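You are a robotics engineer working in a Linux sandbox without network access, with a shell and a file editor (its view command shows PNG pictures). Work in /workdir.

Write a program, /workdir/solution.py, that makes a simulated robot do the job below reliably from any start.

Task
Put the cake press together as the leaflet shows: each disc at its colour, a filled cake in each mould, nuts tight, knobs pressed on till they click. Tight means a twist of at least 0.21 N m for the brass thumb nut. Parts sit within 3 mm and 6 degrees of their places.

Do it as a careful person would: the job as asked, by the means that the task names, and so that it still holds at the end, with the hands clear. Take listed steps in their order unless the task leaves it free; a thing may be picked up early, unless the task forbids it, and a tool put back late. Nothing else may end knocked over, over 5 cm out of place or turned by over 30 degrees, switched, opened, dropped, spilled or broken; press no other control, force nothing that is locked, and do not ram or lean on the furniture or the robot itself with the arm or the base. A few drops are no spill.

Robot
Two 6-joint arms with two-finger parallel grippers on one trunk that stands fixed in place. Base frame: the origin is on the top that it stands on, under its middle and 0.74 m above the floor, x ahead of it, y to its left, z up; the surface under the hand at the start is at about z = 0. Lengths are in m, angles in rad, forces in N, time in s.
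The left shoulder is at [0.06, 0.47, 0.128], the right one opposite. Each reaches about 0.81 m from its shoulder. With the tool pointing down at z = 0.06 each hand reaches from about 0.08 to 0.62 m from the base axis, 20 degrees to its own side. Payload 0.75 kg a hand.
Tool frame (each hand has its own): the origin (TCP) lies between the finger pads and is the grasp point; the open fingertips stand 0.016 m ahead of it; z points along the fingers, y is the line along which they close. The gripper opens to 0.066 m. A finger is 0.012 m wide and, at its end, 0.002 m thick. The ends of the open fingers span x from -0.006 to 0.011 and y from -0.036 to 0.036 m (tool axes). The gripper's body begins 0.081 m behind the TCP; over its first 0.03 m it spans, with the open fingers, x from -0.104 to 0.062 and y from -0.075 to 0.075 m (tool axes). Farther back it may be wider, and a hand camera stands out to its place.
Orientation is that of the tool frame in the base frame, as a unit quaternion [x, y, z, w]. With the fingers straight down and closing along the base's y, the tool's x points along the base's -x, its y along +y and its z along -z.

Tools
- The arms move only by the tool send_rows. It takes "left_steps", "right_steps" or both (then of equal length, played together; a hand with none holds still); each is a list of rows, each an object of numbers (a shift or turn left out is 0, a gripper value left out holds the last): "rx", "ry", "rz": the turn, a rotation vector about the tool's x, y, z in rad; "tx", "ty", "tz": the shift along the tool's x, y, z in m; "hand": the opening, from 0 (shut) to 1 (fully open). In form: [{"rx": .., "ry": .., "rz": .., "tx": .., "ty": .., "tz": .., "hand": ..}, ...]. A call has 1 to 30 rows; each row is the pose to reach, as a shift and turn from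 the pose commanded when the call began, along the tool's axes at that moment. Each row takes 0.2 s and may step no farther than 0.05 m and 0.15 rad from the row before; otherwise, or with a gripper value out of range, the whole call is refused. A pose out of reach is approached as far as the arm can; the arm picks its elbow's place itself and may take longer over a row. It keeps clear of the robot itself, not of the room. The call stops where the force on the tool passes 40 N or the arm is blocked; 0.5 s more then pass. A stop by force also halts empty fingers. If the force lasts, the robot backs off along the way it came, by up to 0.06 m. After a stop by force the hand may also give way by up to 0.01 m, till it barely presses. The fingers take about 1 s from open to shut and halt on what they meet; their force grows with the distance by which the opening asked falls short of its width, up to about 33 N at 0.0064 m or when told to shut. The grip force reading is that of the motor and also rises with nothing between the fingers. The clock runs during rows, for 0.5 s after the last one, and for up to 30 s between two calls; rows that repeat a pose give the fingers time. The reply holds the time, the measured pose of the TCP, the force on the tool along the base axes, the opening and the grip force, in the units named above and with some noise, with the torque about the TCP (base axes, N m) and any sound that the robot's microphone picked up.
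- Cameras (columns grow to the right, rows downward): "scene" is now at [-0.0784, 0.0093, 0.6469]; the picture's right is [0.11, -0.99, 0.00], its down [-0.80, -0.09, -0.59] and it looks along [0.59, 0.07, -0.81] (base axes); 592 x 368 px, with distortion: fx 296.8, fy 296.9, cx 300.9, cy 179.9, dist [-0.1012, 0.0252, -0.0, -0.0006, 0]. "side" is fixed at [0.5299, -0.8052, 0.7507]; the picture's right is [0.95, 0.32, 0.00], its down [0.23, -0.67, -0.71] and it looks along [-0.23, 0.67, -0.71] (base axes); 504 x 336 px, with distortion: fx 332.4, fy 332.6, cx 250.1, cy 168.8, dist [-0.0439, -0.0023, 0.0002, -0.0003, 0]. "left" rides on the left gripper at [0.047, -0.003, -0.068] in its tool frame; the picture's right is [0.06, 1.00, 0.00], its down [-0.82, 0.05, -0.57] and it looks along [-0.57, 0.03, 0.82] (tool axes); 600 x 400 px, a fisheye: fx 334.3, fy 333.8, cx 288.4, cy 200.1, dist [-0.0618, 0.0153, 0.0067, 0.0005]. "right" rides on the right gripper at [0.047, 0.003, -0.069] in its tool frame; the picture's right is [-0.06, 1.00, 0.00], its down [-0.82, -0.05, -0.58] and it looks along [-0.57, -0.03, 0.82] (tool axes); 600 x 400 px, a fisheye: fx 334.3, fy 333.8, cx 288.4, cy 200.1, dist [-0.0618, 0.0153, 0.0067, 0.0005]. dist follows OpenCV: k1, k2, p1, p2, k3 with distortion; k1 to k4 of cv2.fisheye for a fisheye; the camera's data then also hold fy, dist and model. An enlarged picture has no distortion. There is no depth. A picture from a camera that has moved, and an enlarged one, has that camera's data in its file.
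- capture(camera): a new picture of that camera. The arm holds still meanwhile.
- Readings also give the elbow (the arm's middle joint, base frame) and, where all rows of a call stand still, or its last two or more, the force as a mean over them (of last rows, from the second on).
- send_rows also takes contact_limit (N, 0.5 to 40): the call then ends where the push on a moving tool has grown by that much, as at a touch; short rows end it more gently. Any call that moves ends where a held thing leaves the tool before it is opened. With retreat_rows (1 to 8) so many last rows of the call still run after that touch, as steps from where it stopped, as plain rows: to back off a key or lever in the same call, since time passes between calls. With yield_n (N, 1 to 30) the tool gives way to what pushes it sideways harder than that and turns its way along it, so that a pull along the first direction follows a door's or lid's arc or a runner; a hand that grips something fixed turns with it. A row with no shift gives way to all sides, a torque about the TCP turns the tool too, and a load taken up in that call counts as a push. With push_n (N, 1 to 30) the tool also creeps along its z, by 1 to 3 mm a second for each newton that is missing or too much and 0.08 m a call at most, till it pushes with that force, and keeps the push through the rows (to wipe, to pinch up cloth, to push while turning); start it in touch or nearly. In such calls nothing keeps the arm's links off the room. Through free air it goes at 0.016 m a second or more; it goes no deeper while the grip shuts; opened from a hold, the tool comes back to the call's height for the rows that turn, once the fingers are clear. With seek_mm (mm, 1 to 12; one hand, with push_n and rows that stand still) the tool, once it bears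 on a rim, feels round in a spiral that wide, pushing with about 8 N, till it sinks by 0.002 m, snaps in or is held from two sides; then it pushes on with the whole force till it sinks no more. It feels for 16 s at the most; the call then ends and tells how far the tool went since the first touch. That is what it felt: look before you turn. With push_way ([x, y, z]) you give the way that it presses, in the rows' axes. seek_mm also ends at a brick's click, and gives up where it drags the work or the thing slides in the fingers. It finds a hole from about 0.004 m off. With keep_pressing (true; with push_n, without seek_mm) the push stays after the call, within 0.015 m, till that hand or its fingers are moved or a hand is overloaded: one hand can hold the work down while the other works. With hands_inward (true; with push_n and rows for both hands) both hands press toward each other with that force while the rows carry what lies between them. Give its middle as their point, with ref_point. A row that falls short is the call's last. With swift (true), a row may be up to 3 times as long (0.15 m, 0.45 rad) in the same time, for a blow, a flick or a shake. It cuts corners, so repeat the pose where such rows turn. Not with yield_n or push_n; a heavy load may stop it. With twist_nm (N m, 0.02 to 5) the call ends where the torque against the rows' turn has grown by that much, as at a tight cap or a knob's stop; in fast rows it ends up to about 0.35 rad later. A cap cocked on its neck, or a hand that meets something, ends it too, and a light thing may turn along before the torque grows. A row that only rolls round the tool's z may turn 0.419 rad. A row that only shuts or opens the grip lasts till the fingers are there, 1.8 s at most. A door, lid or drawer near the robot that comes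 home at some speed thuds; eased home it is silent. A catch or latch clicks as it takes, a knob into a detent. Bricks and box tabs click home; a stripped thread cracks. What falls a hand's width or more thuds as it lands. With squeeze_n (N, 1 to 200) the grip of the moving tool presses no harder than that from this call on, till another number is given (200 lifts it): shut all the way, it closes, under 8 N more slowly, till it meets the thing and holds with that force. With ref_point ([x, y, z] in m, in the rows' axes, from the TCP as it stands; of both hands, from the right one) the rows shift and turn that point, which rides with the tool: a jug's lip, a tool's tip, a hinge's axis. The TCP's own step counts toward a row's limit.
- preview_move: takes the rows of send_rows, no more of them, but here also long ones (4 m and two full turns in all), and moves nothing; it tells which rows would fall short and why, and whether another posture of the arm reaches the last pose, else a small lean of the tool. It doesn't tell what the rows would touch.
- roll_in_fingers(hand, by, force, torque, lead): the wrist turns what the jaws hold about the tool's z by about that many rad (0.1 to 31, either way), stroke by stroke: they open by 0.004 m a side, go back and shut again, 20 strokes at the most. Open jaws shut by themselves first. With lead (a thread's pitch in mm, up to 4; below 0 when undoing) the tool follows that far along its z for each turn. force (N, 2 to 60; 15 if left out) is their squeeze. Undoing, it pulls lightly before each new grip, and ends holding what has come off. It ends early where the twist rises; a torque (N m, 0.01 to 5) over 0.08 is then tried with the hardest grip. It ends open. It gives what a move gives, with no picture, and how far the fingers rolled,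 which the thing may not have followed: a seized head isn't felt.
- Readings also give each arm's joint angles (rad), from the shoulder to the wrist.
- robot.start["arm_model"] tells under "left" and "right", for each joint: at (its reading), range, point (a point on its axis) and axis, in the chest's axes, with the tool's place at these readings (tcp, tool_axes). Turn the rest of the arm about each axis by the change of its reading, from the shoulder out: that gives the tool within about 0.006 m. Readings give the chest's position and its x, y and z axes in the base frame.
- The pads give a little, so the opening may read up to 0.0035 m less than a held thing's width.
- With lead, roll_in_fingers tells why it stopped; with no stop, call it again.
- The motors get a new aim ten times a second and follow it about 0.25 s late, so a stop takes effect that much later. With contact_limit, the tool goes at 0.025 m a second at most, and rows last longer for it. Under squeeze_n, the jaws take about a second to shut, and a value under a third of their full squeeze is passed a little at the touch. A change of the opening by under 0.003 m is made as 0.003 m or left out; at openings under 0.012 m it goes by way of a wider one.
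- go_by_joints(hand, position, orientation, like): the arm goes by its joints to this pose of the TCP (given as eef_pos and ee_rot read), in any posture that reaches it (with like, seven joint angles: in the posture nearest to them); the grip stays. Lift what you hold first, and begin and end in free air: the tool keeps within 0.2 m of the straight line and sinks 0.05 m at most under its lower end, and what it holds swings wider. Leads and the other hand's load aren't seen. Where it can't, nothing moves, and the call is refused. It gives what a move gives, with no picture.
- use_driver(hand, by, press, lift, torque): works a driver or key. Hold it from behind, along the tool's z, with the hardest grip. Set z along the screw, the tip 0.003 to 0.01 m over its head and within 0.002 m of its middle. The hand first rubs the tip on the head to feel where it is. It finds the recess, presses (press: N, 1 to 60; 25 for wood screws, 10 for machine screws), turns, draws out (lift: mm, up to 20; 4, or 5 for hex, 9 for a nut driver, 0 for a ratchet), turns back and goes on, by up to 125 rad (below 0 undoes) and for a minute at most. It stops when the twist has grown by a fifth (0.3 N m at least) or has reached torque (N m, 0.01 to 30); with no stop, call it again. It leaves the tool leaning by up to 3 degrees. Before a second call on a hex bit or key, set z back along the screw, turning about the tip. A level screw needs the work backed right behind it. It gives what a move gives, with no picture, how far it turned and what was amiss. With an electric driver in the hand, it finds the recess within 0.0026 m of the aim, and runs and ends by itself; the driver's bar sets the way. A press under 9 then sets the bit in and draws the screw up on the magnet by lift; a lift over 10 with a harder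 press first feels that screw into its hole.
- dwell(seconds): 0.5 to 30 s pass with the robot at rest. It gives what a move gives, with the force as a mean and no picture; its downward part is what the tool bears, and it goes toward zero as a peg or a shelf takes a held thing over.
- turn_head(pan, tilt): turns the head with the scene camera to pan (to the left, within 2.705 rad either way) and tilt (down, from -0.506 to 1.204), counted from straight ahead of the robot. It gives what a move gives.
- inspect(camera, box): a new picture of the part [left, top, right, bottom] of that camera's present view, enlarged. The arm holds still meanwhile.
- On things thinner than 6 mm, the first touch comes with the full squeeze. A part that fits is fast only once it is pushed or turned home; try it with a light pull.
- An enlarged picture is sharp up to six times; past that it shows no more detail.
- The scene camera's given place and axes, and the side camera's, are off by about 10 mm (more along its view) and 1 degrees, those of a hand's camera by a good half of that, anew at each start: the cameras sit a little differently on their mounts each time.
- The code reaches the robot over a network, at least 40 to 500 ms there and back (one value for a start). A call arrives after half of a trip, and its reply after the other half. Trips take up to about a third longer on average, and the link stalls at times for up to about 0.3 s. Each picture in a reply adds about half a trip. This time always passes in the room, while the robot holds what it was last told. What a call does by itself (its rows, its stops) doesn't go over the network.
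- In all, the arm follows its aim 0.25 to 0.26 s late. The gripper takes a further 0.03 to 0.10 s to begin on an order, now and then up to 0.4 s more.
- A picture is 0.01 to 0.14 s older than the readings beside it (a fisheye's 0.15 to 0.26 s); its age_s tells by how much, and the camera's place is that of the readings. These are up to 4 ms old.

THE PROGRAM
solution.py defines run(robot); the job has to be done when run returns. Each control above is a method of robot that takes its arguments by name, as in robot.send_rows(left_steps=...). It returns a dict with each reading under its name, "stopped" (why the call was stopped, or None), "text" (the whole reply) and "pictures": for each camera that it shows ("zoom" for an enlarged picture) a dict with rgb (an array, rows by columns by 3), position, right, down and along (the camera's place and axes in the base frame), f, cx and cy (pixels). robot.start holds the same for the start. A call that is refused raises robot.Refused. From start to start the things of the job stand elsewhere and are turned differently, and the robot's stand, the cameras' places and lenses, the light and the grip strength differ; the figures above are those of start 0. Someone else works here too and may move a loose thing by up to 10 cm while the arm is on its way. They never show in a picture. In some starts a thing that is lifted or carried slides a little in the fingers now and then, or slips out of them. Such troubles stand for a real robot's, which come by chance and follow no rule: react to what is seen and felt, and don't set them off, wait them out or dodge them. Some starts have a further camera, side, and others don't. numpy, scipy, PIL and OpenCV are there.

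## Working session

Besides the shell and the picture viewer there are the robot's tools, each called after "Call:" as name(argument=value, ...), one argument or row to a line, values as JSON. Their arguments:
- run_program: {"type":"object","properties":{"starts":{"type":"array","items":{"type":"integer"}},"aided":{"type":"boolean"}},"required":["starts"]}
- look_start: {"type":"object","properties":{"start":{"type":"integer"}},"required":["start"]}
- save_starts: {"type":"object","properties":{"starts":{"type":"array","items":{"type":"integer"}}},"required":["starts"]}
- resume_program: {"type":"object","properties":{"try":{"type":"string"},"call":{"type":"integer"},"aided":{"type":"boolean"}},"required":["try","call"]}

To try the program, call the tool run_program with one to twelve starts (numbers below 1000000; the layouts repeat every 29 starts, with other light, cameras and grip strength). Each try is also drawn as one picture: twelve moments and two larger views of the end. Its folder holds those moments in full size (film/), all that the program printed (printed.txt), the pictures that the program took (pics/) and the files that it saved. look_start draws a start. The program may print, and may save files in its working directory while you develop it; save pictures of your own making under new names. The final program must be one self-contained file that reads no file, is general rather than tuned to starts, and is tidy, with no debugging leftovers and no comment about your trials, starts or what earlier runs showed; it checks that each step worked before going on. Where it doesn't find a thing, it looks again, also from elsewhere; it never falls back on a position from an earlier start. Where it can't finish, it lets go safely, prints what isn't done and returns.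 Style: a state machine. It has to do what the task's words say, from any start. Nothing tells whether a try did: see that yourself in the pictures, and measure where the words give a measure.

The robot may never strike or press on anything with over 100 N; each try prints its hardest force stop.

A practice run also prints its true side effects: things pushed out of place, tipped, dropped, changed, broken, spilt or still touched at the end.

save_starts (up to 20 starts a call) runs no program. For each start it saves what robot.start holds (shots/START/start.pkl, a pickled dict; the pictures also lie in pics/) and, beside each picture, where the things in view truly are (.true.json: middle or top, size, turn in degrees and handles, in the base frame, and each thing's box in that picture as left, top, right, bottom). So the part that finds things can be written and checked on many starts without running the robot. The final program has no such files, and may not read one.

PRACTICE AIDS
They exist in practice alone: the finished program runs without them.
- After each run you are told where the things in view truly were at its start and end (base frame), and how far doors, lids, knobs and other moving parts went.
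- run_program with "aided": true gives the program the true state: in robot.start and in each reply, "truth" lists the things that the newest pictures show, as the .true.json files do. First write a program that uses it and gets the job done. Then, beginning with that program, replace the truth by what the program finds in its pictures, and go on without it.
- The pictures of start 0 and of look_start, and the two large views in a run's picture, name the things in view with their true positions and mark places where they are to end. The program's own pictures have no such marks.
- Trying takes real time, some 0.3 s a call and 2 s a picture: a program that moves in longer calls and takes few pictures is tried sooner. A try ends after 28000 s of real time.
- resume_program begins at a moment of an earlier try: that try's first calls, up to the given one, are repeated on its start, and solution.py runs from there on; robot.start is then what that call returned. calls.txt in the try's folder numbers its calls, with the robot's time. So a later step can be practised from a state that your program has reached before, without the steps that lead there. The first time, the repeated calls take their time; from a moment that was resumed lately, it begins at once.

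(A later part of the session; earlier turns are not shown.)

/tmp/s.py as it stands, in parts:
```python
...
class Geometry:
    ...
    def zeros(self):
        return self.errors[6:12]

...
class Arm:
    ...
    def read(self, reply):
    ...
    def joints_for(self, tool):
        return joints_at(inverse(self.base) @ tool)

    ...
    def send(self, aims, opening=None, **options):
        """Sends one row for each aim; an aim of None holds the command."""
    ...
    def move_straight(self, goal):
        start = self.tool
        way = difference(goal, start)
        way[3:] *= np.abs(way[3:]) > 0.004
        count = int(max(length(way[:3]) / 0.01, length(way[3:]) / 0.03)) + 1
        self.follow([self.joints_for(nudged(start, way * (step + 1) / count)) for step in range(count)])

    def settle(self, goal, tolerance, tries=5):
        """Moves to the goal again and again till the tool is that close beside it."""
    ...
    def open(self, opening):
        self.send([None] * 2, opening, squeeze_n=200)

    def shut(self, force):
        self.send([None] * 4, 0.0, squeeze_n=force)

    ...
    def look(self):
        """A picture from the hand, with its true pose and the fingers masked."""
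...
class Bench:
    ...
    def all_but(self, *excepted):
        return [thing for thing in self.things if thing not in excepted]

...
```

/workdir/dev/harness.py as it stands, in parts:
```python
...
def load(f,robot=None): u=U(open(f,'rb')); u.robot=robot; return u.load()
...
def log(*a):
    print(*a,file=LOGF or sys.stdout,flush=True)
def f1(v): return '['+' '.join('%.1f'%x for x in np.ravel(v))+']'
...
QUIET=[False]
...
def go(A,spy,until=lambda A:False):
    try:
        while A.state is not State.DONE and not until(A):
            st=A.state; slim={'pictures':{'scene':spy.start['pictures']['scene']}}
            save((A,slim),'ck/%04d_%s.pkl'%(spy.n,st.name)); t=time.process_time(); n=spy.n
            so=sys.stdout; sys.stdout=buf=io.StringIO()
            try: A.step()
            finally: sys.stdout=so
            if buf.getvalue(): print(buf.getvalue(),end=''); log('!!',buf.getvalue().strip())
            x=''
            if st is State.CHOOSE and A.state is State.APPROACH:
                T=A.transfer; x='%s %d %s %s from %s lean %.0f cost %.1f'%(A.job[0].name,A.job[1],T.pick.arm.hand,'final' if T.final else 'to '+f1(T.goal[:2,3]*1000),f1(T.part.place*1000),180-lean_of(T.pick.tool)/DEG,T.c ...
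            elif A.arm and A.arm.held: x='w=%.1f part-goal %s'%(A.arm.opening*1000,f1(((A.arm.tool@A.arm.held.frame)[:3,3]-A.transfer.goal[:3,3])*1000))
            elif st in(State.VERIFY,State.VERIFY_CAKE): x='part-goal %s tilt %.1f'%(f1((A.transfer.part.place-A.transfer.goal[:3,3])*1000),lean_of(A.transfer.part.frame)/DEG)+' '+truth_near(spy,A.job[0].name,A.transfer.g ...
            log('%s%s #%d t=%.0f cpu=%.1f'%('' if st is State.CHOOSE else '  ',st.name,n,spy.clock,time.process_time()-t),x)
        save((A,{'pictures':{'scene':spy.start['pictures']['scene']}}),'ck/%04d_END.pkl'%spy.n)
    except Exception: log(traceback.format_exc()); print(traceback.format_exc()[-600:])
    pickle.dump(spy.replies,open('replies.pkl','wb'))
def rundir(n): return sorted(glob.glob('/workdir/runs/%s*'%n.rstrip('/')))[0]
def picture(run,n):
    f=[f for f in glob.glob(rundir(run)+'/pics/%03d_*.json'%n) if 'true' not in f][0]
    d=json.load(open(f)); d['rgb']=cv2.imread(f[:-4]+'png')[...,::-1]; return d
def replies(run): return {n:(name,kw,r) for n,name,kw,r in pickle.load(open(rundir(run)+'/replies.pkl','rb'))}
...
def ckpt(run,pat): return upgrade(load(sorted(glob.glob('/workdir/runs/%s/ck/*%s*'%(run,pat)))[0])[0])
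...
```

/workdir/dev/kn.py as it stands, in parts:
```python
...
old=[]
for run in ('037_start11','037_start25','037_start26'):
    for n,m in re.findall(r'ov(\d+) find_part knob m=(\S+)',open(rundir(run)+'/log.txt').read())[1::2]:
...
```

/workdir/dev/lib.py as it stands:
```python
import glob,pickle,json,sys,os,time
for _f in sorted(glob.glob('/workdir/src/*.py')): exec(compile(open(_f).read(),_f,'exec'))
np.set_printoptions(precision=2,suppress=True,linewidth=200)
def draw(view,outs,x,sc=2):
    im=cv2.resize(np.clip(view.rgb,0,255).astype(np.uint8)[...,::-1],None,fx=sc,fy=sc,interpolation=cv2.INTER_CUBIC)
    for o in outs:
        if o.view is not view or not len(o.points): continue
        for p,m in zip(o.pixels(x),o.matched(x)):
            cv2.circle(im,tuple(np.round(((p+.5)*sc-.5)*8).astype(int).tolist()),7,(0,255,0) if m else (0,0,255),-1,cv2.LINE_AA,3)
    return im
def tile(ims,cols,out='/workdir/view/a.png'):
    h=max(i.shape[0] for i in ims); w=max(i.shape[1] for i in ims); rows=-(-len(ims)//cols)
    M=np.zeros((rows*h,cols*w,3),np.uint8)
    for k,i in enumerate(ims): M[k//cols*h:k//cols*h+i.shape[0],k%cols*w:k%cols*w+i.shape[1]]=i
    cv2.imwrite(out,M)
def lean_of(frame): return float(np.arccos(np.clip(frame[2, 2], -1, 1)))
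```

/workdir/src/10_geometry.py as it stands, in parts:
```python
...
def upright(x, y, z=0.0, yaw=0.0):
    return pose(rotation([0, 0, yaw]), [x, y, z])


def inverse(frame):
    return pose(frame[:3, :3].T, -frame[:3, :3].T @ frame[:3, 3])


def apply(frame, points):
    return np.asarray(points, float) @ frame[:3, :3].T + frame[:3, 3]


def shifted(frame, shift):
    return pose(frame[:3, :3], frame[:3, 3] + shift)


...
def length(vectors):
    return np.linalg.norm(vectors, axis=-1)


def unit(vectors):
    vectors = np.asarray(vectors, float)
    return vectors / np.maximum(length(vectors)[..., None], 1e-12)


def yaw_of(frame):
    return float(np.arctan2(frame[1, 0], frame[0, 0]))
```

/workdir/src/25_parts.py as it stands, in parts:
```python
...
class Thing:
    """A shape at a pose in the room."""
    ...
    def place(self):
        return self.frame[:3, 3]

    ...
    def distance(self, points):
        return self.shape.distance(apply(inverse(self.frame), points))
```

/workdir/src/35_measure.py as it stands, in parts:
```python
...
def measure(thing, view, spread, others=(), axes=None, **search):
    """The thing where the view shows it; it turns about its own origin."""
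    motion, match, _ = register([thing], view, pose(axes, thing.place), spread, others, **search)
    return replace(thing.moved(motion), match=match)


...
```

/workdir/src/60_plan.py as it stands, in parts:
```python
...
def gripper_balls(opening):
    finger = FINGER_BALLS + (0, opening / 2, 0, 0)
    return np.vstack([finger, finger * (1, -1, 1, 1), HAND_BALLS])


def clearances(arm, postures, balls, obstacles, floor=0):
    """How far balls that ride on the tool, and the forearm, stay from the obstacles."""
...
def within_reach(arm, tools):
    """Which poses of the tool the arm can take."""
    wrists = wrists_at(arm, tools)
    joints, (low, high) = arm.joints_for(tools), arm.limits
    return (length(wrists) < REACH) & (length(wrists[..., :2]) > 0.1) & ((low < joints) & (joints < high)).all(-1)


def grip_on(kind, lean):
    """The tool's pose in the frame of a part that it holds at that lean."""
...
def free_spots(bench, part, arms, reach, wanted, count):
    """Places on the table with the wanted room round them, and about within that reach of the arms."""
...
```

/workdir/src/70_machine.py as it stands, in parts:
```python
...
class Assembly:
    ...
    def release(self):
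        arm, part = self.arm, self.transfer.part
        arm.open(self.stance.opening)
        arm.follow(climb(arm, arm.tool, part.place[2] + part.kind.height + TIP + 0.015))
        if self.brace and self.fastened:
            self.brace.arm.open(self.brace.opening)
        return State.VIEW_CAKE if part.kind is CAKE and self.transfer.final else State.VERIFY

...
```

```bash
cd /workdir/dev
cat > t.py <<'E'
from harness import *
for d in sorted(glob.glob('/workdir/runs/03[37]_*')):
    run=d.split('/')[-1]; R=replies(run)
    for f in sorted(glob.glob(d+'/ck/*RELEASE*')):
        A=load(f)[0]
        if A.job[0] is not CAKE or not A.transfer.final: continue
        n=int(os.path.basename(f)[:4]); T=A.arm.tool; seat=A.transfer.goal[:3,3]
        def tr(k,name='cake'):
            t=R[k][2].get('truth'); t=t['things'] if isinstance(t,dict) else t
            c=sorted([x for x in t or [] if name in x['name']],key=lambda x:length(np.array(x['centre'])[:2]-seat[:2]))
            return (np.array(c[0]['centre'])-(.0007,0,0),c[0]['tilt']) if c else (np.zeros(3)*np.nan,-1)
        ax=np.array([unit(T[:3,0]*(1,1,0)),unit(T[:3,1]*(1,1,0)),UP])
        k=[k for k in range(n,n+15) if R[k][0]=='capture'][0]
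        b=tr(n); m=tr(n,'mould')
        print(run[9:],n,'lean %.0f'%(180-lean_of(T)/DEG),'w %.1f'%(A.arm.opening*1e3),'in tool',f1(apply(inverse(T),b[0])*1e3),'t',b[1],'z %.0f'%(b[0][2]*1e3),'vs mould',f1((ax@(b[0]-m[0]))[:2]*1e3),'| next',f1(ax@(tr(n+1)[0]-b[0])*1e3),tr(n+1)[1],'| later',f1(ax@(tr(k)[0]-b[0])*1e3),tr(k)[1])
E
python t.py; cat cake5.py | head -60
```

```text
19 346 lean 10 w 39.8 in tool [2.5 -0.4 21.0] t 0 z 63 vs mould [0.0 0.0] | next [0.5 -4.4 -20.0] 0 | later [0.5 -4.4 -20.0] 0
19 433 lean 0 w 40.2 in tool [0.9 -0.6 20.8] t 0 z 65 vs mould [-0.5 -0.9] | next [1.5 2.6 -22.0] 0 | later [1.5 2.6 -22.0] 0
19 459 lean 0 w 39.8 in tool [0.3 -0.2 21.4] t 0 z 65 vs mould [1.4 0.4] | next [1.0 1.7 -22.0] 0 | later [1.0 1.7 -22.0] 0
11 284 lean 1 w 40.3 in tool [0.7 0.2 19.5] t 4 z 65 vs mould [0.0 0.0] | next [0.3 -2.2 -22.0] 0 | later [0.3 -2.2 -22.0] 0
11 314 lean 0 w 40.7 in tool [1.0 -1.3 17.4] t 1 z 68 vs mould [1.5 -1.6] | next [-2.8 4.2 -25.0] 0 | later [-2.8 4.2 -25.0] 0
11 344 lean 0 w 40.3 in tool [0.2 -0.1 16.6] t 1 z 68 vs mould [-0.4 1.4] | next [2.5 -3.7 -25.0] 0 | later [2.5 -3.7 -25.0] 0
15 274 lean 10 w 40.7 in tool [2.6 -0.5 18.0] t 1 z 68 vs mould [0.9 -0.5] | next [1.1 4.0 -25.0] 0 | later [0.6 3.1 -25.0] 0
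15 320 lean 0 w 40.7 in tool [1.2 -0.3 17.2] t 1 z 67 vs mould [1.4 0.4] | next [0.5 0.9 -24.0] 0 | later [0.5 0.9 -24.0] 0
15 358 lean 0 w 41.6 in tool [-0.3 -1.0 16.4] t 0 z 68 vs mould [-0.5 -0.9] | next [3.6 0.2 -25.0] 0 | later [3.6 0.2 -25.0] 0
17 274 lean 10 w 40.3 in tool [2.7 1.1 17.7] t 1 z 67 vs mould [1.3 0.6] | next [2.5 -2.0 -24.0] 0 | later [2.5 -2.0 -24.0] 0
17 317 lean 0 w 41.8 in tool [0.4 0.3 16.7] t 1 z 68 vs mould [0.5 0.9] | next [-5.5 -1.5 -15.0] 112 | later [-5.5 -1.5 -15.0] 112
20 241 lean 30 w 40.6 in tool [3.4 -1.1 17.9] t 1 z 67 vs mould [-0.3 2.2] | next [2.6 1.2 -24.0] 0 | later [2.6 1.2 -24.0] 0
20 285 lean 10 w 40.9 in tool [2.1 -0.9 18.4] t 1 z 66 vs mould [0.9 -0.5] | next [0.2 -3.6 -23.0] 0 | later [0.2 -3.6 -23.0] 0
20 332 lean 1 w 40.3 in tool [-0.4 -0.6 18.5] t 1 z 67 vs mould [-0.5 -0.9] | next [2.2 -0.1 -24.0] 0 | later [2.2 -0.1 -24.0] 0
23 219 lean 20 w 41.3 in tool [2.0 -0.4 17.9] t 1 z 68 vs mould [-0.3 -0.9] | next [3.8 -1.4 -25.0] 0 | later [3.8 -1.4 -25.0] 0
23 299 lean 10 w 41.9 in tool [4.7 -0.5 15.6] t 168 z 68 vs mould [2.8 -1.0] | next [-2.2 -0.2 -25.0] 180 | later [-2.2 -0.2 -25.0] 180
23 593 lean 0 w 42.1 in tool [0.0 -0.3 17.5] t 0 z 68 vs mould [-0.3 -0.9] | next [1.0 2.8 -25.0] 0 | later [1.0 2.8 -25.0] 0
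25 227 lean 30 w 40.9 in tool [3.8 -0.3 17.6] t 1 z 68 vs mould [-0.3 -0.9] | next [-1.3 -0.6 -25.0] 180 | later [-1.3 -0.6 -25.0] 180
25 303 lean 10 w 41.9 in tool [2.1 -0.2 17.4] t 0 z 65 vs mould [0.0 0.0] | next [2.8 -4.2 -22.0] 0 | later [2.8 -4.2 -22.0] 0
25 352 lean 0 w 39.6 in tool [1.1 -0.8 20.3] t 6 z 65 vs mould [-0.5 -0.9] | next [0.7 -2.7 -22.0] 0 | later [0.7 -2.7 -22.0] 0
26 244 lean 0 w 41.8 in tool [2.0 -0.7 17.7] t 0 z 68 vs mould [0.9 -0.3] | next [1.5 -1.6 -25.0] 0 | later [1.5 -1.6 -25.0] 0
26 290 lean 0 w 39.5 in tool [1.0 -0.3 18.9] t 4 z 67 vs mould [1.9 -0.7] | next [-2.6 -1.2 -24.0] 0 | later [-2.6 -1.2 -24.0] 0
26 324 lean 0 w 40.7 in tool [1.0 -1.3 16.8] t 1 z 68 vs mould [0.9 -0.5] | next [-2.6 1.5 -25.0] 0 | later [-2.6 1.5 -25.0] 0
27 268 lean 10 w 39.8 in tool [1.3 -0.6 16.3] t 1 z 68 vs mould [0.0 0.0] | next [0.6 3.1 -25.0] 0 | later [0.6 3.1 -25.0] 0
27 309 lean 0 w 40.8 in tool [0.8 -0.2 17.1] t 0 z 68 vs mould [0.0 0.0] | next [1.5 2.6 -25.0] 0 | later [1.5 2.6 -25.0] 0
27 343 lean 0 w 41.1 in tool [1.1 -0.5 16.7] t 1 z 67 vs mould [0.0 0.0] | next [-1.5 -2.6 -24.0] 0 | later [-1.5 -2.6 -24.0] 0
28 261 lean 10 w 41.0 in tool [0.7 -0.0 17.3] t 1 z 69 vs mould [-0.9 0.5] | next [1.2 -1.9 -26.0] 0 | later [1.2 -1.9 -26.0] 0
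28 293 lean 1 w 42.1 in tool [0.8 -0.6 17.0] t 1 z 66 vs mould [0.0 0.0] | next [-0.6 -3.1 -23.0] 0 | later [-0.6 -3.1 -23.0] 0
28 333 lean 1 w 41.8 in tool [0.2 -0.7 17.4] t 1 z 67 vs mould [0.8 -0.6] | next [1.2 2.9 -24.0] 0 | later [1.2 2.9 -24.0] 0
from harness import *
RIM=Shape().cylinder(60,49,50,bore=27,outlined=False)
S=(('028',4,(300,-64)),('024',9,(302,94)),('024',18,(298,14)),('024',27,(299,-71)),('022_start1',86,(301,99)),('022_start1',95,(298,12)),('022_start1',109,(302,-69)))
def shape(R,r,zc,h,ro): return Shape(roughness=ro).cylinder(24,0,25,outlined=False).bulge(R,zc*r/h,r,(1,1,h/r))
for name,sh,lum in (('dome',shape(24,8,9,13,2),0),('old',shape(23.3,8,13,13,2),0),('mid',shape(23.5,8,11.5,13,2),0),('mid',shape(23.5,8,11.5,13,2),20),('mid',shape(23.5,8,11.5,13,2),50),('mid1.5',shape(23.5,8,11.5,13,1.5),20)):
    out=[]
    for run,k,tr in S:
        things,v,pivot,spread,others,trials,blur,tries=loadov(rundir(run)+'/ov/%d.pkl'%k)
        mould=min([x for x in others if x.kind is MOULD],key=lambda x:length(x.place-things[0].place))
        L=np.log(cv2.GaussianBlur(v.rgb,(0,0),.7)+6); m=L.mean(-1,keepdims=True); v.rgb=np.float32((L-m)*250+m*lum)
        t=measure(Thing(sh,upright(*mould.place[:2],.03)),v,(.003,.003,0,0,0,0),[Thing(RIM,mould.frame)],trials=twists(x=span(.004,.001),y=span(.004,.001)),tries=1)
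        out.append('%.2f%s'%(t.match,f1(t.place[:2]*1000-tr+(.8,0))))
    print(name,lum,*out)
```

```bash
cd /workdir/dev; python - <<'E'
from harness import *
R=replies('037_start25'); n=max(R); 
t=R[n][2]['truth']; 
print(type(t), t.keys() if isinstance(t,dict) else '')
for x in (t['things'] if isinstance(t,dict) else t):
    if 'cake' in x['name']: print(x)
ims=[]
def pic(run,call):
    R=replies(run); k=4+sum(1 for n in R if n<=call and R[n][0] in('capture','inspect'))
    return picture(run,k)
for run,call in (('037_start25',232),('037_start17',353),('037_start17',323),('037_start17',295)):
    R=replies(run); call=[k for k in range(call,call+9) if R[k][0]=='capture'][0]
    p=pic(run,call); ims.append(cv2.resize(p['rgb'][0:240,170:410,::-1],None,fx=1.5,fy=1.5,interpolation=cv2.INTER_CUBIC))
R=replies('037_start23')
for call in [k for k in range(275,292) if R[k][0]=='capture'][:2]+[k for k in range(195,212) if R[k][0]=='capture'][-3:-1]:
    p=pic('037_start23',call); ims.append(cv2.resize(p['rgb'][0:240,170:410,::-1],None,fx=1.5,fy=1.5,interpolation=cv2.INTER_CUBIC))
tile(ims,4)
E
cat >> harness.py <<'E'
def pic_of_call(run,call):
    R=replies(run); return picture(run,len(glob.glob(rundir(run)+'/pics/000_*.png'))+sum(1 for n in R if n<=call and R[n][0] in('capture','inspect')))
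E
```

```text
<class 'list'> 
{'name': 'filled cake', 'centre': [0.301, -0.018, 0.043], 'size': [0.048, 0.048, 0.026], 'yaw': -74.0, 'tilt': 0, 'foot_top_z': [0.03, 0.056]}
{'name': 'filled cake', 'centre': [0.3, 0.065, 0.043], 'size': [0.048, 0.048, 0.026], 'yaw': 12.0, 'tilt': 0, 'foot_top_z': [0.03, 0.056]}
{'name': 'filled cake', 'centre': [0.302, 0.147, 0.043], 'size': [0.048, 0.048, 0.026], 'yaw': -164.0, 'tilt': 180, 'foot_top_z': [0.03, 0.056]}Traceback (most recent call last):
  File "<stdin>", line 13, in <module>
  File "<stdin>", line 10, in pic
  File "/workdir/dev/harness.py", line 83, in picture
    f=[f for f in glob.glob(rundir(run)+'/pics/%03d_*.json'%n) if 'true' not in f][0]
      ~~~~~~~~~~~~~~~~~~~~~~~~~~~~~~~~~~~~~~~~~~~~~~~~~~~~~~~~~~~~~~~~~~~~~~~~~~~~^^^
IndexError: list index out of range
```

View /workdir/view/a.png

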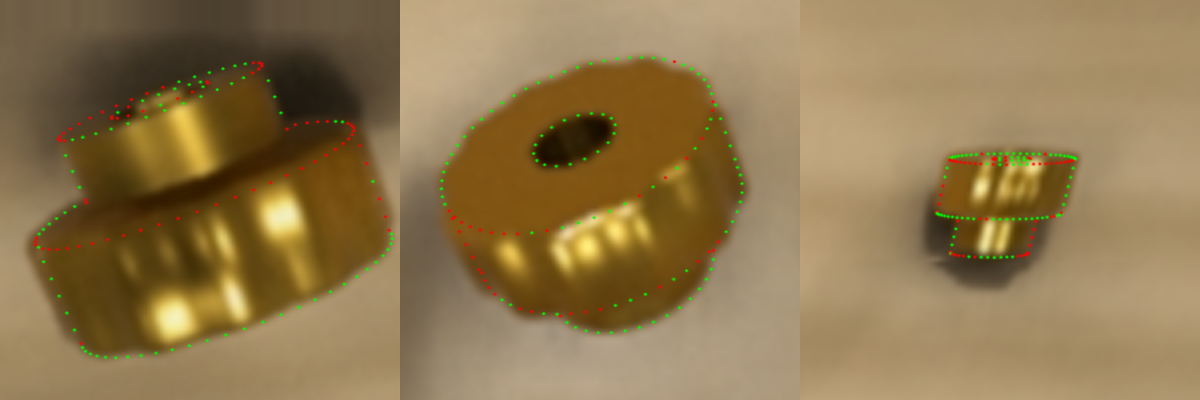

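```bash
cd /workdir/dev; python - <<'E'
s=open('harness.py').read(); i=s.index('def pic_of_call')
s=s[:i]+'''def pic_of_call(run,call):
    R=replies(run); ns=sorted({int(os.path.basename(f).split('_')[0]) for f in glob.glob(rundir(run)+'/pics/*.png')}-{0})
    calls=[n for n in sorted(R) if R[n][0] in('capture','inspect')]; assert len(ns)==len(calls),(len(ns),len(calls))
    return picture(run,ns[calls.index(call)])
'''
open('harness.py','w').write(s)
E
ls ../runs/037_start25/pics | grep png | wc -l; ls ../runs/037_start25/pics | grep png | tail -5; grep -c -E "capture|inspect" ../runs/037_start25/calls.txt; ls ../runs/037_start25/pics | grep png | sed -n 10,70p | tr '\n' ' '
```

```text
195
959_zoom.png
960_zoom.png
961_zoom.png
963_zoom.png
964_zoom.png
191
010_zoom.png 011_zoom.png 012_zoom.png 013_zoom.png 017_right.png 019_right.png 024_right.png 028_right.png 032_right.png 036_right.png 040_right.png 044_right.png 048_right.png 056_left.png 058_left.png 063_left.png 067_left.png 071_left.png 075_left.png 079_left.png 082_left.png 086_left.png 093_left.png 095_left.png 100_left.png 104_left.png 109_left.png 114_left.png 120_left.png 122_left.png 128_left.png 133_left.png 136_left.png 140_left.png 145_left.png 147_left.png 153_left.png 158_left.png 164_left.png 169_left.png 174_left.png 176_left.png 181_left.png 184_left.png 189_left.png 193_left.png 198_left.png 200_left.png 204_left.png 209_left.png 211_left.png 220_left.png 225_left.png 227_left.png 231_left.png 236_left.png 239_left.png 243_left.png 251_right.png 253_right.png 258_right.png 
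```

```bash
cd /workdir/dev; python - <<'E'
from harness import *
ims=[]
def add(run,call):
    p=pic_of_call(run,call); ims.append(cv2.resize(p['rgb'][0:240,170:410,::-1],None,fx=1.5,fy=1.5,interpolation=cv2.INTER_CUBIC))
for run,call in (('037_start25',230),('037_start17',353),('037_start17',323),('037_start17',295)):
    R=replies(run); add(run,[k for k in range(call,call+9) if R[k][0]=='capture'][0])
R=replies('037_start23')
for call in [k for k in range(275,292) if R[k][0]=='capture'][:2]+[k for k in range(195,212) if R[k][0]=='capture'][-3:-1]: add('037_start23',call)
tile(ims,4)
E
```

```text
(no output)
```

View /workdir/view/a.png

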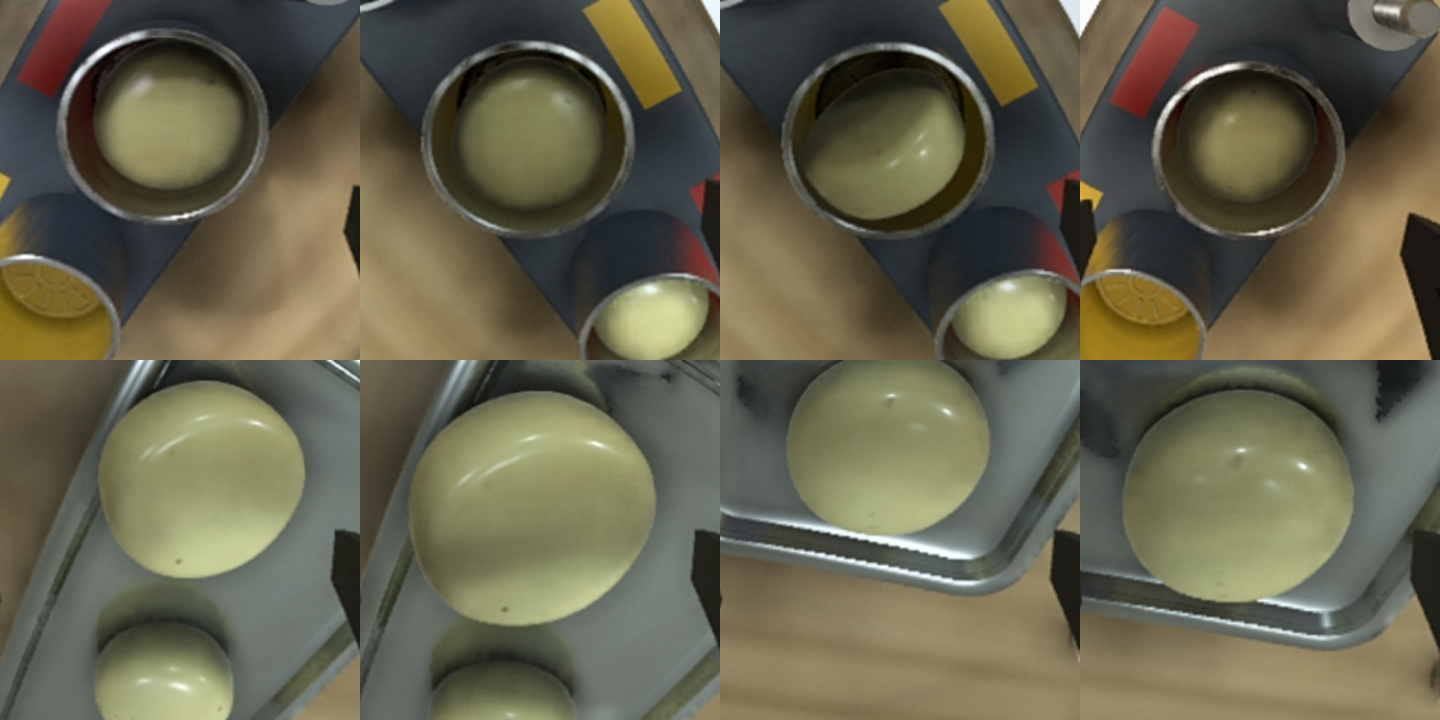

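```bash
cd /workdir/dev; cat > cake6.py <<'E'
import harness
harness.QUIET[0]=True
b=A.bench; A.job=(CAKE,1)
go(A,spy,until=lambda A:A.state is State.APPROACH)
spot=free_spots(b,A.transfer.part,[A.arms[1]],0.33,0.13,1)[0]
A.transfer=replace(A.transfer,goal=upright(*spot),final=False)
go(A,spy,until=lambda A:A.state is State.CHOOSE)
arm=A.arm; turn=A.stance.tool[:3,:3].copy(); cake=A.transfer.part; yaw=yaw_of(A.stance.tool)+np.pi
ax=np.array([turn[:,0],turn[:,1],UP])
def tr():
    c=min([x for x in spy.last['truth'] if 'cake' in x['name']],key=lambda x:length(np.array(x['centre'])-spot))
    return np.array(c['centre'])-(.0007,0,0),c['tilt']
def tool(p,hold,dx=0): return upright(p[0],p[1],hold-CAKE.hold,yaw)@upright(dx,0)@grip_on(CAKE,0)
def see():
    v=arm.look(); p,t=tr()
    return measure(Thing(CAKE.shape,upright(*p[:2]),CAKE),v,(.003,.003,0,0,0,0)).place
def steps(*ws):
    def f():
        for w in ws: arm.send([None]*3,w*MM,squeeze_n=200); log('      w=%.1f f=%.1f z=%.0f t=%d'%(arm.opening*1e3,arm.squeeze,tr()[0][2]*1e3,tr()[1]))
    return f
def weak(n):
    def f():
        for k in range(4):
            arm.send([None]*4,0,squeeze_n=n); log('      w=%.1f f=%.1f z=%.0f t=%d'%(arm.opening*1e3,arm.squeeze,tr()[0][2]*1e3,tr()[1]))
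            if tr()[0][2]<.016: break
        arm.open(.06)
    return f
V={'now':(13.5,6,lambda:arm.open(.06)),
   'keep':(13.5,6,lambda:arm.send([None]*2,.06)),
   'full':(13.5,6,lambda:arm.send([None],.066,squeeze_n=200,swift=True)),
   'weak':(13.5,6,weak(1)),
   'steps':(13.5,6,steps(44.5,47.6,60)),
   'h18':(18,6,lambda:arm.open(.06)),
   'h8':(8,6,lambda:arm.open(.06))}
exec(open('/workdir/dev/variants.py').read())
p=see(); stop=False
for rep in range(REPS):
    for name,(hold,sq,rel,*dx) in V.items():
        arm.open(.062)
        T=tool(p,hold*MM,*dx); arm.settle(shifted(T,.015*UP),1.2*MM); arm.settle(T,.6*MM); arm.shut(sq)
        G=shifted(tool(spot,0,*dx),.0375*UP); arm.move_straight(shifted(arm.tool,.012*UP)); arm.settle(G,.6*MM)
        before,t0=tr(); held=apply(inverse(arm.tool),before); w=arm.opening; c=apply(arm.tool@inverse(T),p)
        if before[2]<.02: log(name,'LIFT FAILED w=%.1f'%(w*1e3)); arm.open(.062)
        else: rel()
        arm.open(.062); arm.move_straight(shifted(G,.02*UP)); p=see(); after,t=tr()
        log(name,'w=%.1f'%(w*1e3),'held',f1(held*1e3),t0,'fall %.0f'%((before[2]-.013)*1e3),'shift',f1((ax@(after-before))[:2]*1e3),'seen',f1((ax@(p-c))[:2]*1e3),'tilt',t)
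        if t>90: yaw=yaw
E
echo "REPS=6" > variants.py; cp cake6.py script.py; echo "037_start17 0295_CHOOSE" > resume.txt
```

```text
(no output)
```

Call:
resume_program(
  try="037_start17",
  call=295,
  aided=true,
)

```text
start 17: the program ran to its end; ended at 1773 s after 638 calls; force stops 0; side effects: none; picture: runs/043_start17/film.png
truly, at the start (base frame, m): red pattern disc middle [0.38, 0.146, 0.007], turned -67.0 degrees; tall ring mould middle [0.267, 0.316, 0.025], turned -127.0 degrees; filled cake middle [0.234, -0.44, 0.017], turned -106.0 degrees; plunger middle [0.207, -0.295, 0.057], turned 84.0 degrees; yellow pattern disc middle [0.531, 0.187, 0.007], turned -109.0 degrees; tall ring mould middle [0.344, 0.45, 0.025], turned 55.0 degrees; filled cake middle [0.306, -0.46, 0.017], turned -36.0 degrees; plunger middle [0.411, -0.275, 0.057], turned 7.0 degrees; green pattern disc middle [0.267, 0.202, 0.007], turned 152.0 degrees; tall ring mould middle [0.454, 0.316, 0.025], turned 168.0 degrees; filled cake middle [0.378, -0.481, 0.017], turned 34.0 degrees; plunger middle [0.384, -0.188, 0.057], turned -170.0 degrees; guide bar middle [0.207, -0.028, 0.006], turned -90.0 degrees; black knob middle [0.109, 0.13, 0.014], turned 129.0 degrees; black knob middle [0.167, 0.195, 0.014], turned -5.0 degrees; black knob middle [0.155, 0.283, 0.014], turned 112.0 degrees
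truly, at the end (base frame, m): red pattern disc middle [0.3, 0.048, 0.023], turned -97.0 degrees; tall ring mould middle [0.3, -0.035, 0.041], turned -157.0 degrees; filled cake middle [0.3, 0.046, 0.043], turned -31.0 degrees; plunger middle [0.207, -0.295, 0.057], turned 84.0 degrees; yellow pattern disc middle [0.3, -0.034, 0.023], turned -139.0 degrees; tall ring mould middle [0.3, -0.118, 0.041], turned -46.0 degrees; filled cake middle [0.086, -0.282, 0.013], turned -21.0 degrees; plunger middle [0.411, -0.275, 0.057], turned 7.0 degrees; green pattern disc middle [0.3, -0.118, 0.023], turned 82.0 degrees; tall ring mould middle [0.3, 0.048, 0.041], turned 128.0 degrees; filled cake middle [0.378, -0.481, 0.017], turned 34.0 degrees; plunger middle [0.384, -0.188, 0.057], turned -170.0 degrees; guide bar middle [0.207, -0.028, 0.006], turned -90.0 degrees; black knob middle [0.109, 0.13, 0.014], turned 129.0 degrees; black knob middle [0.167, 0.195, 0.014], turned -5.0 degrees; black knob middle [0.155, 0.283, 0.014], turned 112.0 degrees
```

```bash
cd /workdir/dev; L=../runs/043_start17/log.txt; for v in now keep full weak steps h18 h8; do grep "^$v " $L; done | cut -c1-130; grep -B8 -m2 "^steps" $L | cut -c1-120
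```

```text
now w=41.3 held [1.3 0.5 16.6] 1 fall 24 shift [-10.0 -16.5] seen [-9.1 -15.9] tilt 0
now w=41.0 held [0.7 0.3 17.3] 0 fall 23 shift [1.1 5.9] seen [1.4 6.1] tilt 0
now w=41.6 held [0.1 0.2 14.5] 1 fall 26 shift [-9.1 -11.6] seen [-9.1 -11.5] tilt 0
now w=38.7 held [0.3 0.2 15.2] 1 fall 25 shift [4.5 2.3] seen [4.2 2.4] tilt 0
now w=38.9 held [-0.5 0.3 15.7] 2 fall 25 shift [-2.1 -0.6] seen [-3.1 -0.9] tilt 0
now w=41.0 held [1.0 -0.6 16.0] 1 fall 24 shift [21.5 12.5] seen [21.7 11.8] tilt 0
keep w=40.2 held [1.2 -0.4 17.4] 0 fall 23 shift [-3.1 5.6] seen [-2.2 4.9] tilt 0
keep w=40.6 held [0.8 0.6 15.6] 1 fall 25 shift [1.9 4.8] seen [2.1 4.6] tilt 0
keep w=41.0 held [0.7 0.1 15.6] 0 fall 24 shift [-0.2 -1.0] seen [-0.1 -1.3] tilt 0
keep w=38.9 held [-0.0 -0.1 15.3] 2 fall 25 shift [-2.5 -2.6] seen [-3.2 -3.7] tilt 0
keep w=38.7 held [1.1 0.4 15.9] 0 fall 24 shift [-0.6 2.2] seen [-0.4 2.1] tilt 0
keep w=41.0 held [1.8 -0.2 16.5] 1 fall 23 shift [16.4 12.4] seen [17.1 12.4] tilt 0
full w=41.1 held [0.2 0.6 15.5] 0 fall 25 shift [6.0 -12.2] seen [5.2 -12.4] tilt 0
full w=41.3 held [1.0 0.8 17.2] 1 fall 23 shift [-0.3 4.1] seen [-0.1 4.0] tilt 0
full w=41.1 held [1.2 0.0 15.9] 0 fall 24 shift [1.2 6.9] seen [2.1 7.1] tilt 0
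full w=38.7 held [0.6 -0.1 16.3] 0 fall 23 shift [3.0 -0.5] seen [3.0 -0.9] tilt 0
full w=38.6 held [0.8 0.1 17.6] 4 fall 22 shift [-3.9 -16.5] seen [-3.8 -17.2] tilt 0
full w=39.4 held [0.8 -0.2 16.6] 1 fall 23 shift [16.1 16.5] seen [16.3 16.8] tilt 0
weak w=41.0 held [1.2 0.1 16.5] 0 fall 24 shift [0.0 0.0] seen [0.7 0.1] tilt 0
weak w=40.2 held [1.2 -0.1 16.4] 0 fall 24 shift [-17.6 -1.9] seen [-16.3 -2.2] tilt 0
weak w=40.6 held [0.5 0.2 15.8] 1 fall 25 shift [-5.1 -6.2] seen [-5.2 -5.9] tilt 0
weak w=40.0 held [-1.0 0.3 13.9] 1 fall 26 shift [1.9 -6.4] seen [0.8 -7.0] tilt 0
weak w=40.2 held [1.5 0.1 15.7] 1 fall 26 shift [0.5 3.0] seen [1.0 2.4] tilt 0
weak w=40.6 held [0.9 0.1 15.9] 0 fall 24 shift [8.4 18.9] seen [8.6 18.6] tilt 0
steps w=41.4 held [1.4 0.4 17.1] 1 fall 24 shift [-6.3 -24.2] seen [-5.4 -24.2] tilt 0
steps w=40.6 held [1.0 0.3 16.4] 1 fall 24 shift [8.3 -10.6] seen [8.6 -10.4] tilt 0
steps w=38.9 held [0.2 0.2 15.6] 0 fall 25 shift [1.0 -0.1] seen [1.1 -0.2] tilt 0
steps w=38.7 held [0.9 0.4 15.1] 1 fall 25 shift [9.9 -12.9] seen [10.5 -12.6] tilt 0
steps w=40.6 held [1.5 0.4 15.7] 1 fall 24 shift [7.8 9.8] seen [8.4 10.6] tilt 0
steps w=41.4 held [0.6 0.2 15.8] 0 fall 24 shift [6.4 -21.4] seen [6.6 -22.1] tilt 0
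h18 w=39.0 held [0.7 -0.4 20.2] 0 fall 21 shift [-4.0 -5.4] seen [-3.7 -6.0] tilt 0
h18 w=39.8 held [0.3 0.7 19.9] 0 fall 20 shift [0.0 0.0] seen [-0.1 0.6] tilt 0
h18 w=38.1 held [0.7 -0.6 21.0] 1 fall 20 shift [3.1 0.5] seen [3.1 -0.1] tilt 0
h18 w=38.2 held [0.8 0.2 20.1] 0 fall 20 shift [-0.1 5.1] seen [0.3 4.7] tilt 0
h18 w=39.7 held [0.8 -0.0 20.1] 1 fall 19 shift [2.3 1.6] seen [1.9 1.2] tilt 0
h18 w=38.7 held [0.7 -0.2 21.5] 0 fall 19 shift [-3.6 -3.4] seen [-3.8 -3.9] tilt 0
h8 w=41.3 held [0.8 0.3 10.3] 0 fall 29 shift [-1.5 -8.8] seen [-1.2 -8.8] tilt 0
h8 w=41.4 held [0.1 0.4 9.8] 0 fall 30 shift [5.2 -11.0] seen [4.4 -11.1] tilt 0
h8 w=39.7 held [0.9 0.1 10.0] 0 fall 30 shift [-1.4 -7.8] seen [-0.6 -7.8] tilt 0
h8 w=40.2 held [0.7 0.2 9.1] 0 fall 31 shift [-4.1 -0.3] seen [-4.3 -0.7] tilt 0
h8 w=41.0 held [-0.2 0.3 10.0] 0 fall 31 shift [3.8 -1.6] seen [3.1 -1.7] tilt 0
h8 w=41.3 held [0.2 0.1 9.7] 0 fall 31 shift [12.5 1.9] seen [12.3 1.7] tilt 0
      w=41.8 f=2.7 z=37 t=0
      w=42.4 f=3.4 z=37 t=0
      w=42.4 f=2.5 z=37 t=0
      w=42.4 f=3.5 z=37 t=0
weak w=41.0 held [1.2 0.1 16.5] 0 fall 24 shift [0.0 0.0] seen [0.7 0.1] tilt 0
      w=44.5 f=0.1 z=13 t=0
      w=47.4 f=0.0 z=13 t=0
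      w=60.5 f=0.2 z=13 t=0
steps w=41.4 held [1.4 0.4 17.1] 1 fall 24 shift [-6.3 -24.2] seen [-5.4 -24.2] tilt 0
--
      w=40.6 f=3.5 z=37 t=0
      w=41.0 f=2.9 z=37 t=0
      w=41.0 f=3.2 z=37 t=0
      w=41.0 f=2.8 z=37 t=0
weak w=40.2 held [1.2 -0.1 16.4] 0 fall 24 shift [-17.6 -1.9] seen [-16.3 -2.2] tilt 0
      w=44.6 f=0.2 z=13 t=0
      w=47.7 f=0.2 z=13 t=0
      w=59.5 f=0.0 z=13 t=0
steps w=40.6 held [1.0 0.3 16.4] 1 fall 24 shift [8.3 -10.6] seen [8.6 -10.4] tilt 0
```

```bash
cd /workdir/dev; stat -c '%y %n' ../runs/043_start17/ck/* | sort | sed -n '1p;$p'; stat -c '%y %n' ../runs/043_start17/log.txt cake6.py
cat > cake7.py <<'E'
import harness
harness.QUIET[0]=True
b=A.bench; A.job=(CAKE,1); rng=np.random.default_rng(1)
go(A,spy,until=lambda A:A.state is State.APPROACH)
spot=free_spots(b,A.transfer.part,[A.arms[1]],0.33,0.13,1)[0]
spot=np.array([.30,-.33,0])
A.transfer=replace(A.transfer,goal=upright(*spot),final=False)
go(A,spy,until=lambda A:A.state is State.CHOOSE)
arm=A.arm; yaw=yaw_of(A.stance.tool)+np.pi
def tr():
    c=min([x for x in spy.last['truth'] if 'cake' in x['name']],key=lambda x:length(np.array(x['centre'])-spot))
    return np.array(c['centre'])-(.0007,0,0),c['tilt'],c['yaw']
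def tool(p,hold,lean,dx,dyaw=0): return upright(p[0],p[1],hold-CAKE.hold,yaw+dyaw)@upright(dx,0)@grip_on(CAKE,lean)
def see():
    v=arm.look(); p=tr()[0]
    return measure(Thing(CAKE.shape,upright(*p[:2]),CAKE),v,(.003,.003,0,0,0,0)).place
exec(open('/workdir/dev/variants.py').read())
p=see()
for rep in range(REPS):
    for hold,lean,sq,dx in V:
        name='h%d_l%d_s%d_x%d'%(hold,lean,sq,dx)
        T=tool(p,hold*MM,lean*DEG,dx*MM); arm.move_straight(shifted(T,.015*UP)); arm.settle(T,.8*MM,3); arm.shut(sq); T=arm.tool; w0=arm.opening; cy=(tr()[2]-yaw/DEG)%180
        G=shifted(tool(spot,0,lean*DEG,dx*MM,.4),.032*UP); arm.move_straight(shifted(arm.tool,.015*UP)); h0=apply(inverse(arm.tool),tr()[0])
        if tr()[0][2]<.018: log(name,'LIFT FAILED w=%.1f yaw %.0f'%(w0*1e3,cy),f1(apply(inverse(T),p+.013*UP)*1e3)); arm.open(.062); p=see(); continue
        arm.move_straight(G)
        before,t0,_=tr(); held=apply(inverse(arm.tool),before); w=arm.opening; c=apply(arm.tool@inverse(T),p); f=arm.squeeze
        arm.open(w+.005); z=tr()[0][2]
        arm.send([arm.aim(arm.joints_for(shifted(G,k*.005*UP)),0) for k in (1,2,3,4)],.062); p=see(); after,t,_=tr()
        ax=np.array([unit(G[:3,0]*(1,1,0)),G[:3,1]])
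        log(name,'yaw %.0f w=%.1f f=%.1f'%(cy,w*1e3,f),'held',f1(held*1e3),t0,'creep %.1f'%((held-apply(inverse(T),apply(T@inverse(G),c)*(1,1,0)+.013*UP))[2]*1e3),'fall %.0f %.0f'%((before[2]-.013)*1e3,(z-.013)*1e3),'shift',f1(ax@(p-c)*1e3),'tilt',t)
E
echo "REPS=7; V=[(17,0,6,0),(19,0,6,0),(21,0,6,0),(19,0,6,2),(19,30,6,0),(21,30,6,0),(23,30,6,0)]" > variants.py; cp cake7.py script.py
```

```text
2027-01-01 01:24:39.946522430 +0000 ../runs/043_start17/ck/0295_CHOOSE.pkl
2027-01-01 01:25:42.286332885 +0000 ../runs/043_start17/ck/0318_END.pkl
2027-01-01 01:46:56.032471620 +0000 ../runs/043_start17/log.txt
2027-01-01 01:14:29.420693200 +0000 cake6.py
```

Call:
resume_program(
  try="037_start17",
  call=295,
  aided=true,
)

```text
start 17: the program crashed; ended at 743 s after 67 calls; force stops 0; side effects: press plunger is still touched; picture: runs/044_start17/film.png
truly, at the start (base frame, m): red pattern disc middle [0.38, 0.146, 0.007], turned -67.0 degrees; tall ring mould middle [0.267, 0.316, 0.025], turned -127.0 degrees; filled cake middle [0.234, -0.44, 0.017], turned -106.0 degrees; plunger middle [0.207, -0.295, 0.057], turned 84.0 degrees; yellow pattern disc middle [0.531, 0.187, 0.007], turned -109.0 degrees; tall ring mould middle [0.344, 0.45, 0.025], turned 55.0 degrees; filled cake middle [0.306, -0.46, 0.017], turned -36.0 degrees; plunger middle [0.411, -0.275, 0.057], turned 7.0 degrees; green pattern disc middle [0.267, 0.202, 0.007], turned 152.0 degrees; tall ring mould middle [0.454, 0.316, 0.025], turned 168.0 degrees; filled cake middle [0.378, -0.481, 0.017], turned 34.0 degrees; plunger middle [0.384, -0.188, 0.057], turned -170.0 degrees; guide bar middle [0.207, -0.028, 0.006], turned -90.0 degrees; black knob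 middle [0.109, 0.13, 0.014], turned 129.0 degrees; black knob middle [0.167, 0.195, 0.014], turned -5.0 degrees; black knob middle [0.155, 0.283, 0.014], turned 112.0 degrees
truly, at the end (base frame, m): red pattern disc middle [0.3, 0.048, 0.023], turned -97.0 degrees; tall ring mould middle [0.3, -0.035, 0.041], turned -157.0 degrees; filled cake middle [0.3, 0.046, 0.043], turned -31.0 degrees; plunger middle [0.206, -0.293, 0.057], turned 84.0 degrees; yellow pattern disc middle [0.3, -0.034, 0.023], turned -139.0 degrees; tall ring mould middle [0.3, -0.118, 0.041], turned -46.0 degrees; filled cake middle [0.298, -0.333, 0.013], turned 86.0 degrees; plunger middle [0.411, -0.275, 0.057], turned 7.0 degrees; green pattern disc middle [0.3, -0.118, 0.023], turned 82.0 degrees; tall ring mould middle [0.3, 0.048, 0.041], turned 128.0 degrees; filled cake middle [0.378, -0.481, 0.017], turned 34.0 degrees; plunger middle [0.384, -0.188, 0.057], turned -170.0 degrees; guide bar middle [0.207, -0.028, 0.006], turned -90.0 degrees; black knob middle [0.109, 0.13, 0.014], turned 129.0 degrees; black knob middle [0.167, 0.195, 0.014], turned -5.0 degrees; black knob middle [0.155, 0.283, 0.014], turned 112.0 degrees
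Traceback (most recent call last):
  File "solution.py", line 6, in run
    exec(open('/workdir/dev/script.py').read(),dict(globals(),A=A,spy=spy))
    ~~~~^^^^^^^^^^^^^^^^^^^^^^^^^^^^^^^^^^^^^^^^^^^^^^^^^^^^^^^^^^^^^^^^^^^
  File "<string>", line 22, in <module>
  File "/workdir/src/40_arm.py", line 279, in settle
    raise Setback(f"the {self.hand} hand does not get where it should")
lib.Setback: the right hand does not get where it should
```

```bash
cd /workdir/dev; grep "^h[0-9]" ../runs/044_start17/log.txt | sort -s -k1,1 | cut -c1-130; tail -3 ../runs/044_start17/log.txt
```

```text
h17_l0_s6_x0 yaw 144 w=39.8 f=4.1 held [1.3 -1.5 20.2] 0 creep -0.5 fall 14 0 shift [-3.7 -0.3] tilt 0
h19_l0_s6_x0 yaw 169 w=39.4 f=3.6 held [0.4 -1.4 21.1] 1 creep -0.3 fall 14 0 shift [-0.4 0.5] tilt 0
h19_l0_s6_x2 yaw 34 w=39.0 f=4.2 held [2.8 -1.0 20.5] 1 creep -1.2 fall 12 0 shift [0.3 0.7] tilt 0
h21_l0_s6_x0 yaw 11 w=37.8 f=3.9 held [0.2 -1.8 22.4] 0 creep -1.0 fall 10 0 shift [-2.3 1.3] tilt 0
h19_l0_s6_x0 yaw 169 w=39.4 f=3.6 held [0.4 -1.4 21.1] 1 creep -0.3 fall 14 0 shift [-0.4 0.5] tilt 0
h21_l0_s6_x0 yaw 11 w=37.8 f=3.9 held [0.2 -1.8 22.4] 0 creep -1.0 fall 10 0 shift [-2.3 1.3] tilt 0
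h19_l0_s6_x2 yaw 34 w=39.0 f=4.2 held [2.8 -1.0 20.5] 1 creep -1.2 fall 12 0 shift [0.3 0.7] tilt 0
```

```bash
cd /workdir/dev; python - <<'E'
from harness import *
A=ckpt('037_start17','0295_CHOOSE'); b=A.bench; arm=A.arms[1]
cake=[p for p in b.loose if p.kind is CAKE and p.place[0]<.35][0]
res=[]
for x in np.arange(.05,.55,.02):
  for y in np.arange(-.6,-.1,.02):
    yaw=np.arctan2(y+.47,x-.06)
    T=np.array([upright(x,y,.005,yaw+d)@grip_on(CAKE,l*DEG) for d in(-.2,0,.4,.6) for l in(0,30)])
    if within_reach(arm,T).all() and .27<np.hypot(y+.47,x-.06)<.5:
        res.append((min(clearances(arm,arm.joints_for(T),gripper_balls(.066),b.all_but(cake)).min(),min(t.distance([x,y,.01]) for t in b.all_but(cake))-.035),x,y))
print(sorted(res)[::-1][:6])
E
```

```text
[(np.float64(0.032), np.float64(0.5300000000000001), np.float64(-0.45999999999999985)), (np.float64(0.032), np.float64(0.5300000000000001), np.float64(-0.47999999999999987)), (np.float64(0.032), np.float64(0.5300000000000001), np.float64(-0.4999999999999999)), (np.float64(0.032), np.float64(0.5300000000000001), np.float64(-0.5199999999999999)), (np.float64(0.032), np.float64(0.5300000000000001), np.float64(-0.5399999999999999)), (np.float64(0.032), np.float64(0.5300000000000001), np.float64(-0.5599999999999999))]
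```

```bash
cd /workdir/dev; sed -i 's/spot=np.array(\[.30,-.33,0\])/spot=np.array([.53,-.46,0])/' cake7.py; echo "REPS=7; V=[(19,0,6,0),(21,0,6,0),(23,0,6,0),(19,30,6,0),(22,30,6,0),(25,30,6,0)]" > variants.py; cp cake7.py script.py
```

```text
(no output)
```

Call:
resume_program(
  try="037_start17",
  call=295,
  aided=true,
)

```text
start 17: the program crashed; ended at 885 s after 120 calls; force stops 0; side effects: none; picture: runs/045_start17/film.png
truly, at the start (base frame, m): red pattern disc middle [0.38, 0.146, 0.007], turned -67.0 degrees; tall ring mould middle [0.267, 0.316, 0.025], turned -127.0 degrees; filled cake middle [0.234, -0.44, 0.017], turned -106.0 degrees; plunger middle [0.207, -0.295, 0.057], turned 84.0 degrees; yellow pattern disc middle [0.531, 0.187, 0.007], turned -109.0 degrees; tall ring mould middle [0.344, 0.45, 0.025], turned 55.0 degrees; filled cake middle [0.306, -0.46, 0.017], turned -36.0 degrees; plunger middle [0.411, -0.275, 0.057], turned 7.0 degrees; green pattern disc middle [0.267, 0.202, 0.007], turned 152.0 degrees; tall ring mould middle [0.454, 0.316, 0.025], turned 168.0 degrees; filled cake middle [0.378, -0.481, 0.017], turned 34.0 degrees; plunger middle [0.384, -0.188, 0.057], turned -170.0 degrees; guide bar middle [0.207, -0.028, 0.006], turned -90.0 degrees; black knob middle [0.109, 0.13, 0.014], turned 129.0 degrees; black knob middle [0.167, 0.195, 0.014], turned -5.0 degrees; black knob middle [0.155, 0.283, 0.014], turned 112.0 degrees
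truly, at the end (base frame, m): red pattern disc middle [0.3, 0.048, 0.023], turned -97.0 degrees; tall ring mould middle [0.3, -0.035, 0.041], turned -157.0 degrees; filled cake middle [0.3, 0.046, 0.043], turned -31.0 degrees; plunger middle [0.207, -0.295, 0.057], turned 84.0 degrees; yellow pattern disc middle [0.3, -0.034, 0.023], turned -139.0 degrees; tall ring mould middle [0.3, -0.118, 0.041], turned -46.0 degrees; filled cake middle [0.531, -0.463, 0.013], turned 157.0 degrees; plunger middle [0.411, -0.275, 0.057], turned 7.0 degrees; green pattern disc middle [0.3, -0.118, 0.023], turned 82.0 degrees; tall ring mould middle [0.3, 0.048, 0.041], turned 128.0 degrees; filled cake middle [0.378, -0.481, 0.017], turned 34.0 degrees; plunger middle [0.384, -0.188, 0.057], turned -170.0 degrees; guide bar middle [0.207, -0.028, 0.006], turned -90.0 degrees; black knob middle [0.109, 0.13, 0.014], turned 129.0 degrees; black knob middle [0.167, 0.195, 0.014], turned -5.0 degrees; black knob middle [0.155, 0.283, 0.014], turned 112.0 degrees
Traceback (most recent call last):
  File "solution.py", line 6, in run
    exec(open('/workdir/dev/script.py').read(),dict(globals(),A=A,spy=spy))
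    ~~~~^^^^^^^^^^^^^^^^^^^^^^^^^^^^^^^^^^^^^^^^^^^^^^^^^^^^^^^^^^^^^^^^^^^
  File "<string>", line 23, in <module>
  File "/workdir/src/40_arm.py", line 268, in move_straight
    self.follow([self.joints_for(nudged(start, way * (step + 1) / count)) for step in range(count)])
    ~~~~~~~~~~~^^^^^^^^^^^^^^^^^^^^^^^^^^^^^^^^^^^^^^^^^^^^^^^^^^^^^^^^^^^^^^^^^^^^^^^^^^^^^^^^^^^^^
  File "/workdir/src/40_arm.py", line 261, in follow
    raise Setback(f"the {self.hand} arm was stopped: {reply['stopped']}")
lib.Setback: the right arm was stopped: stopped in row 4 (right hand): the held thing left the tool; the commanded pose is now the measured one
```

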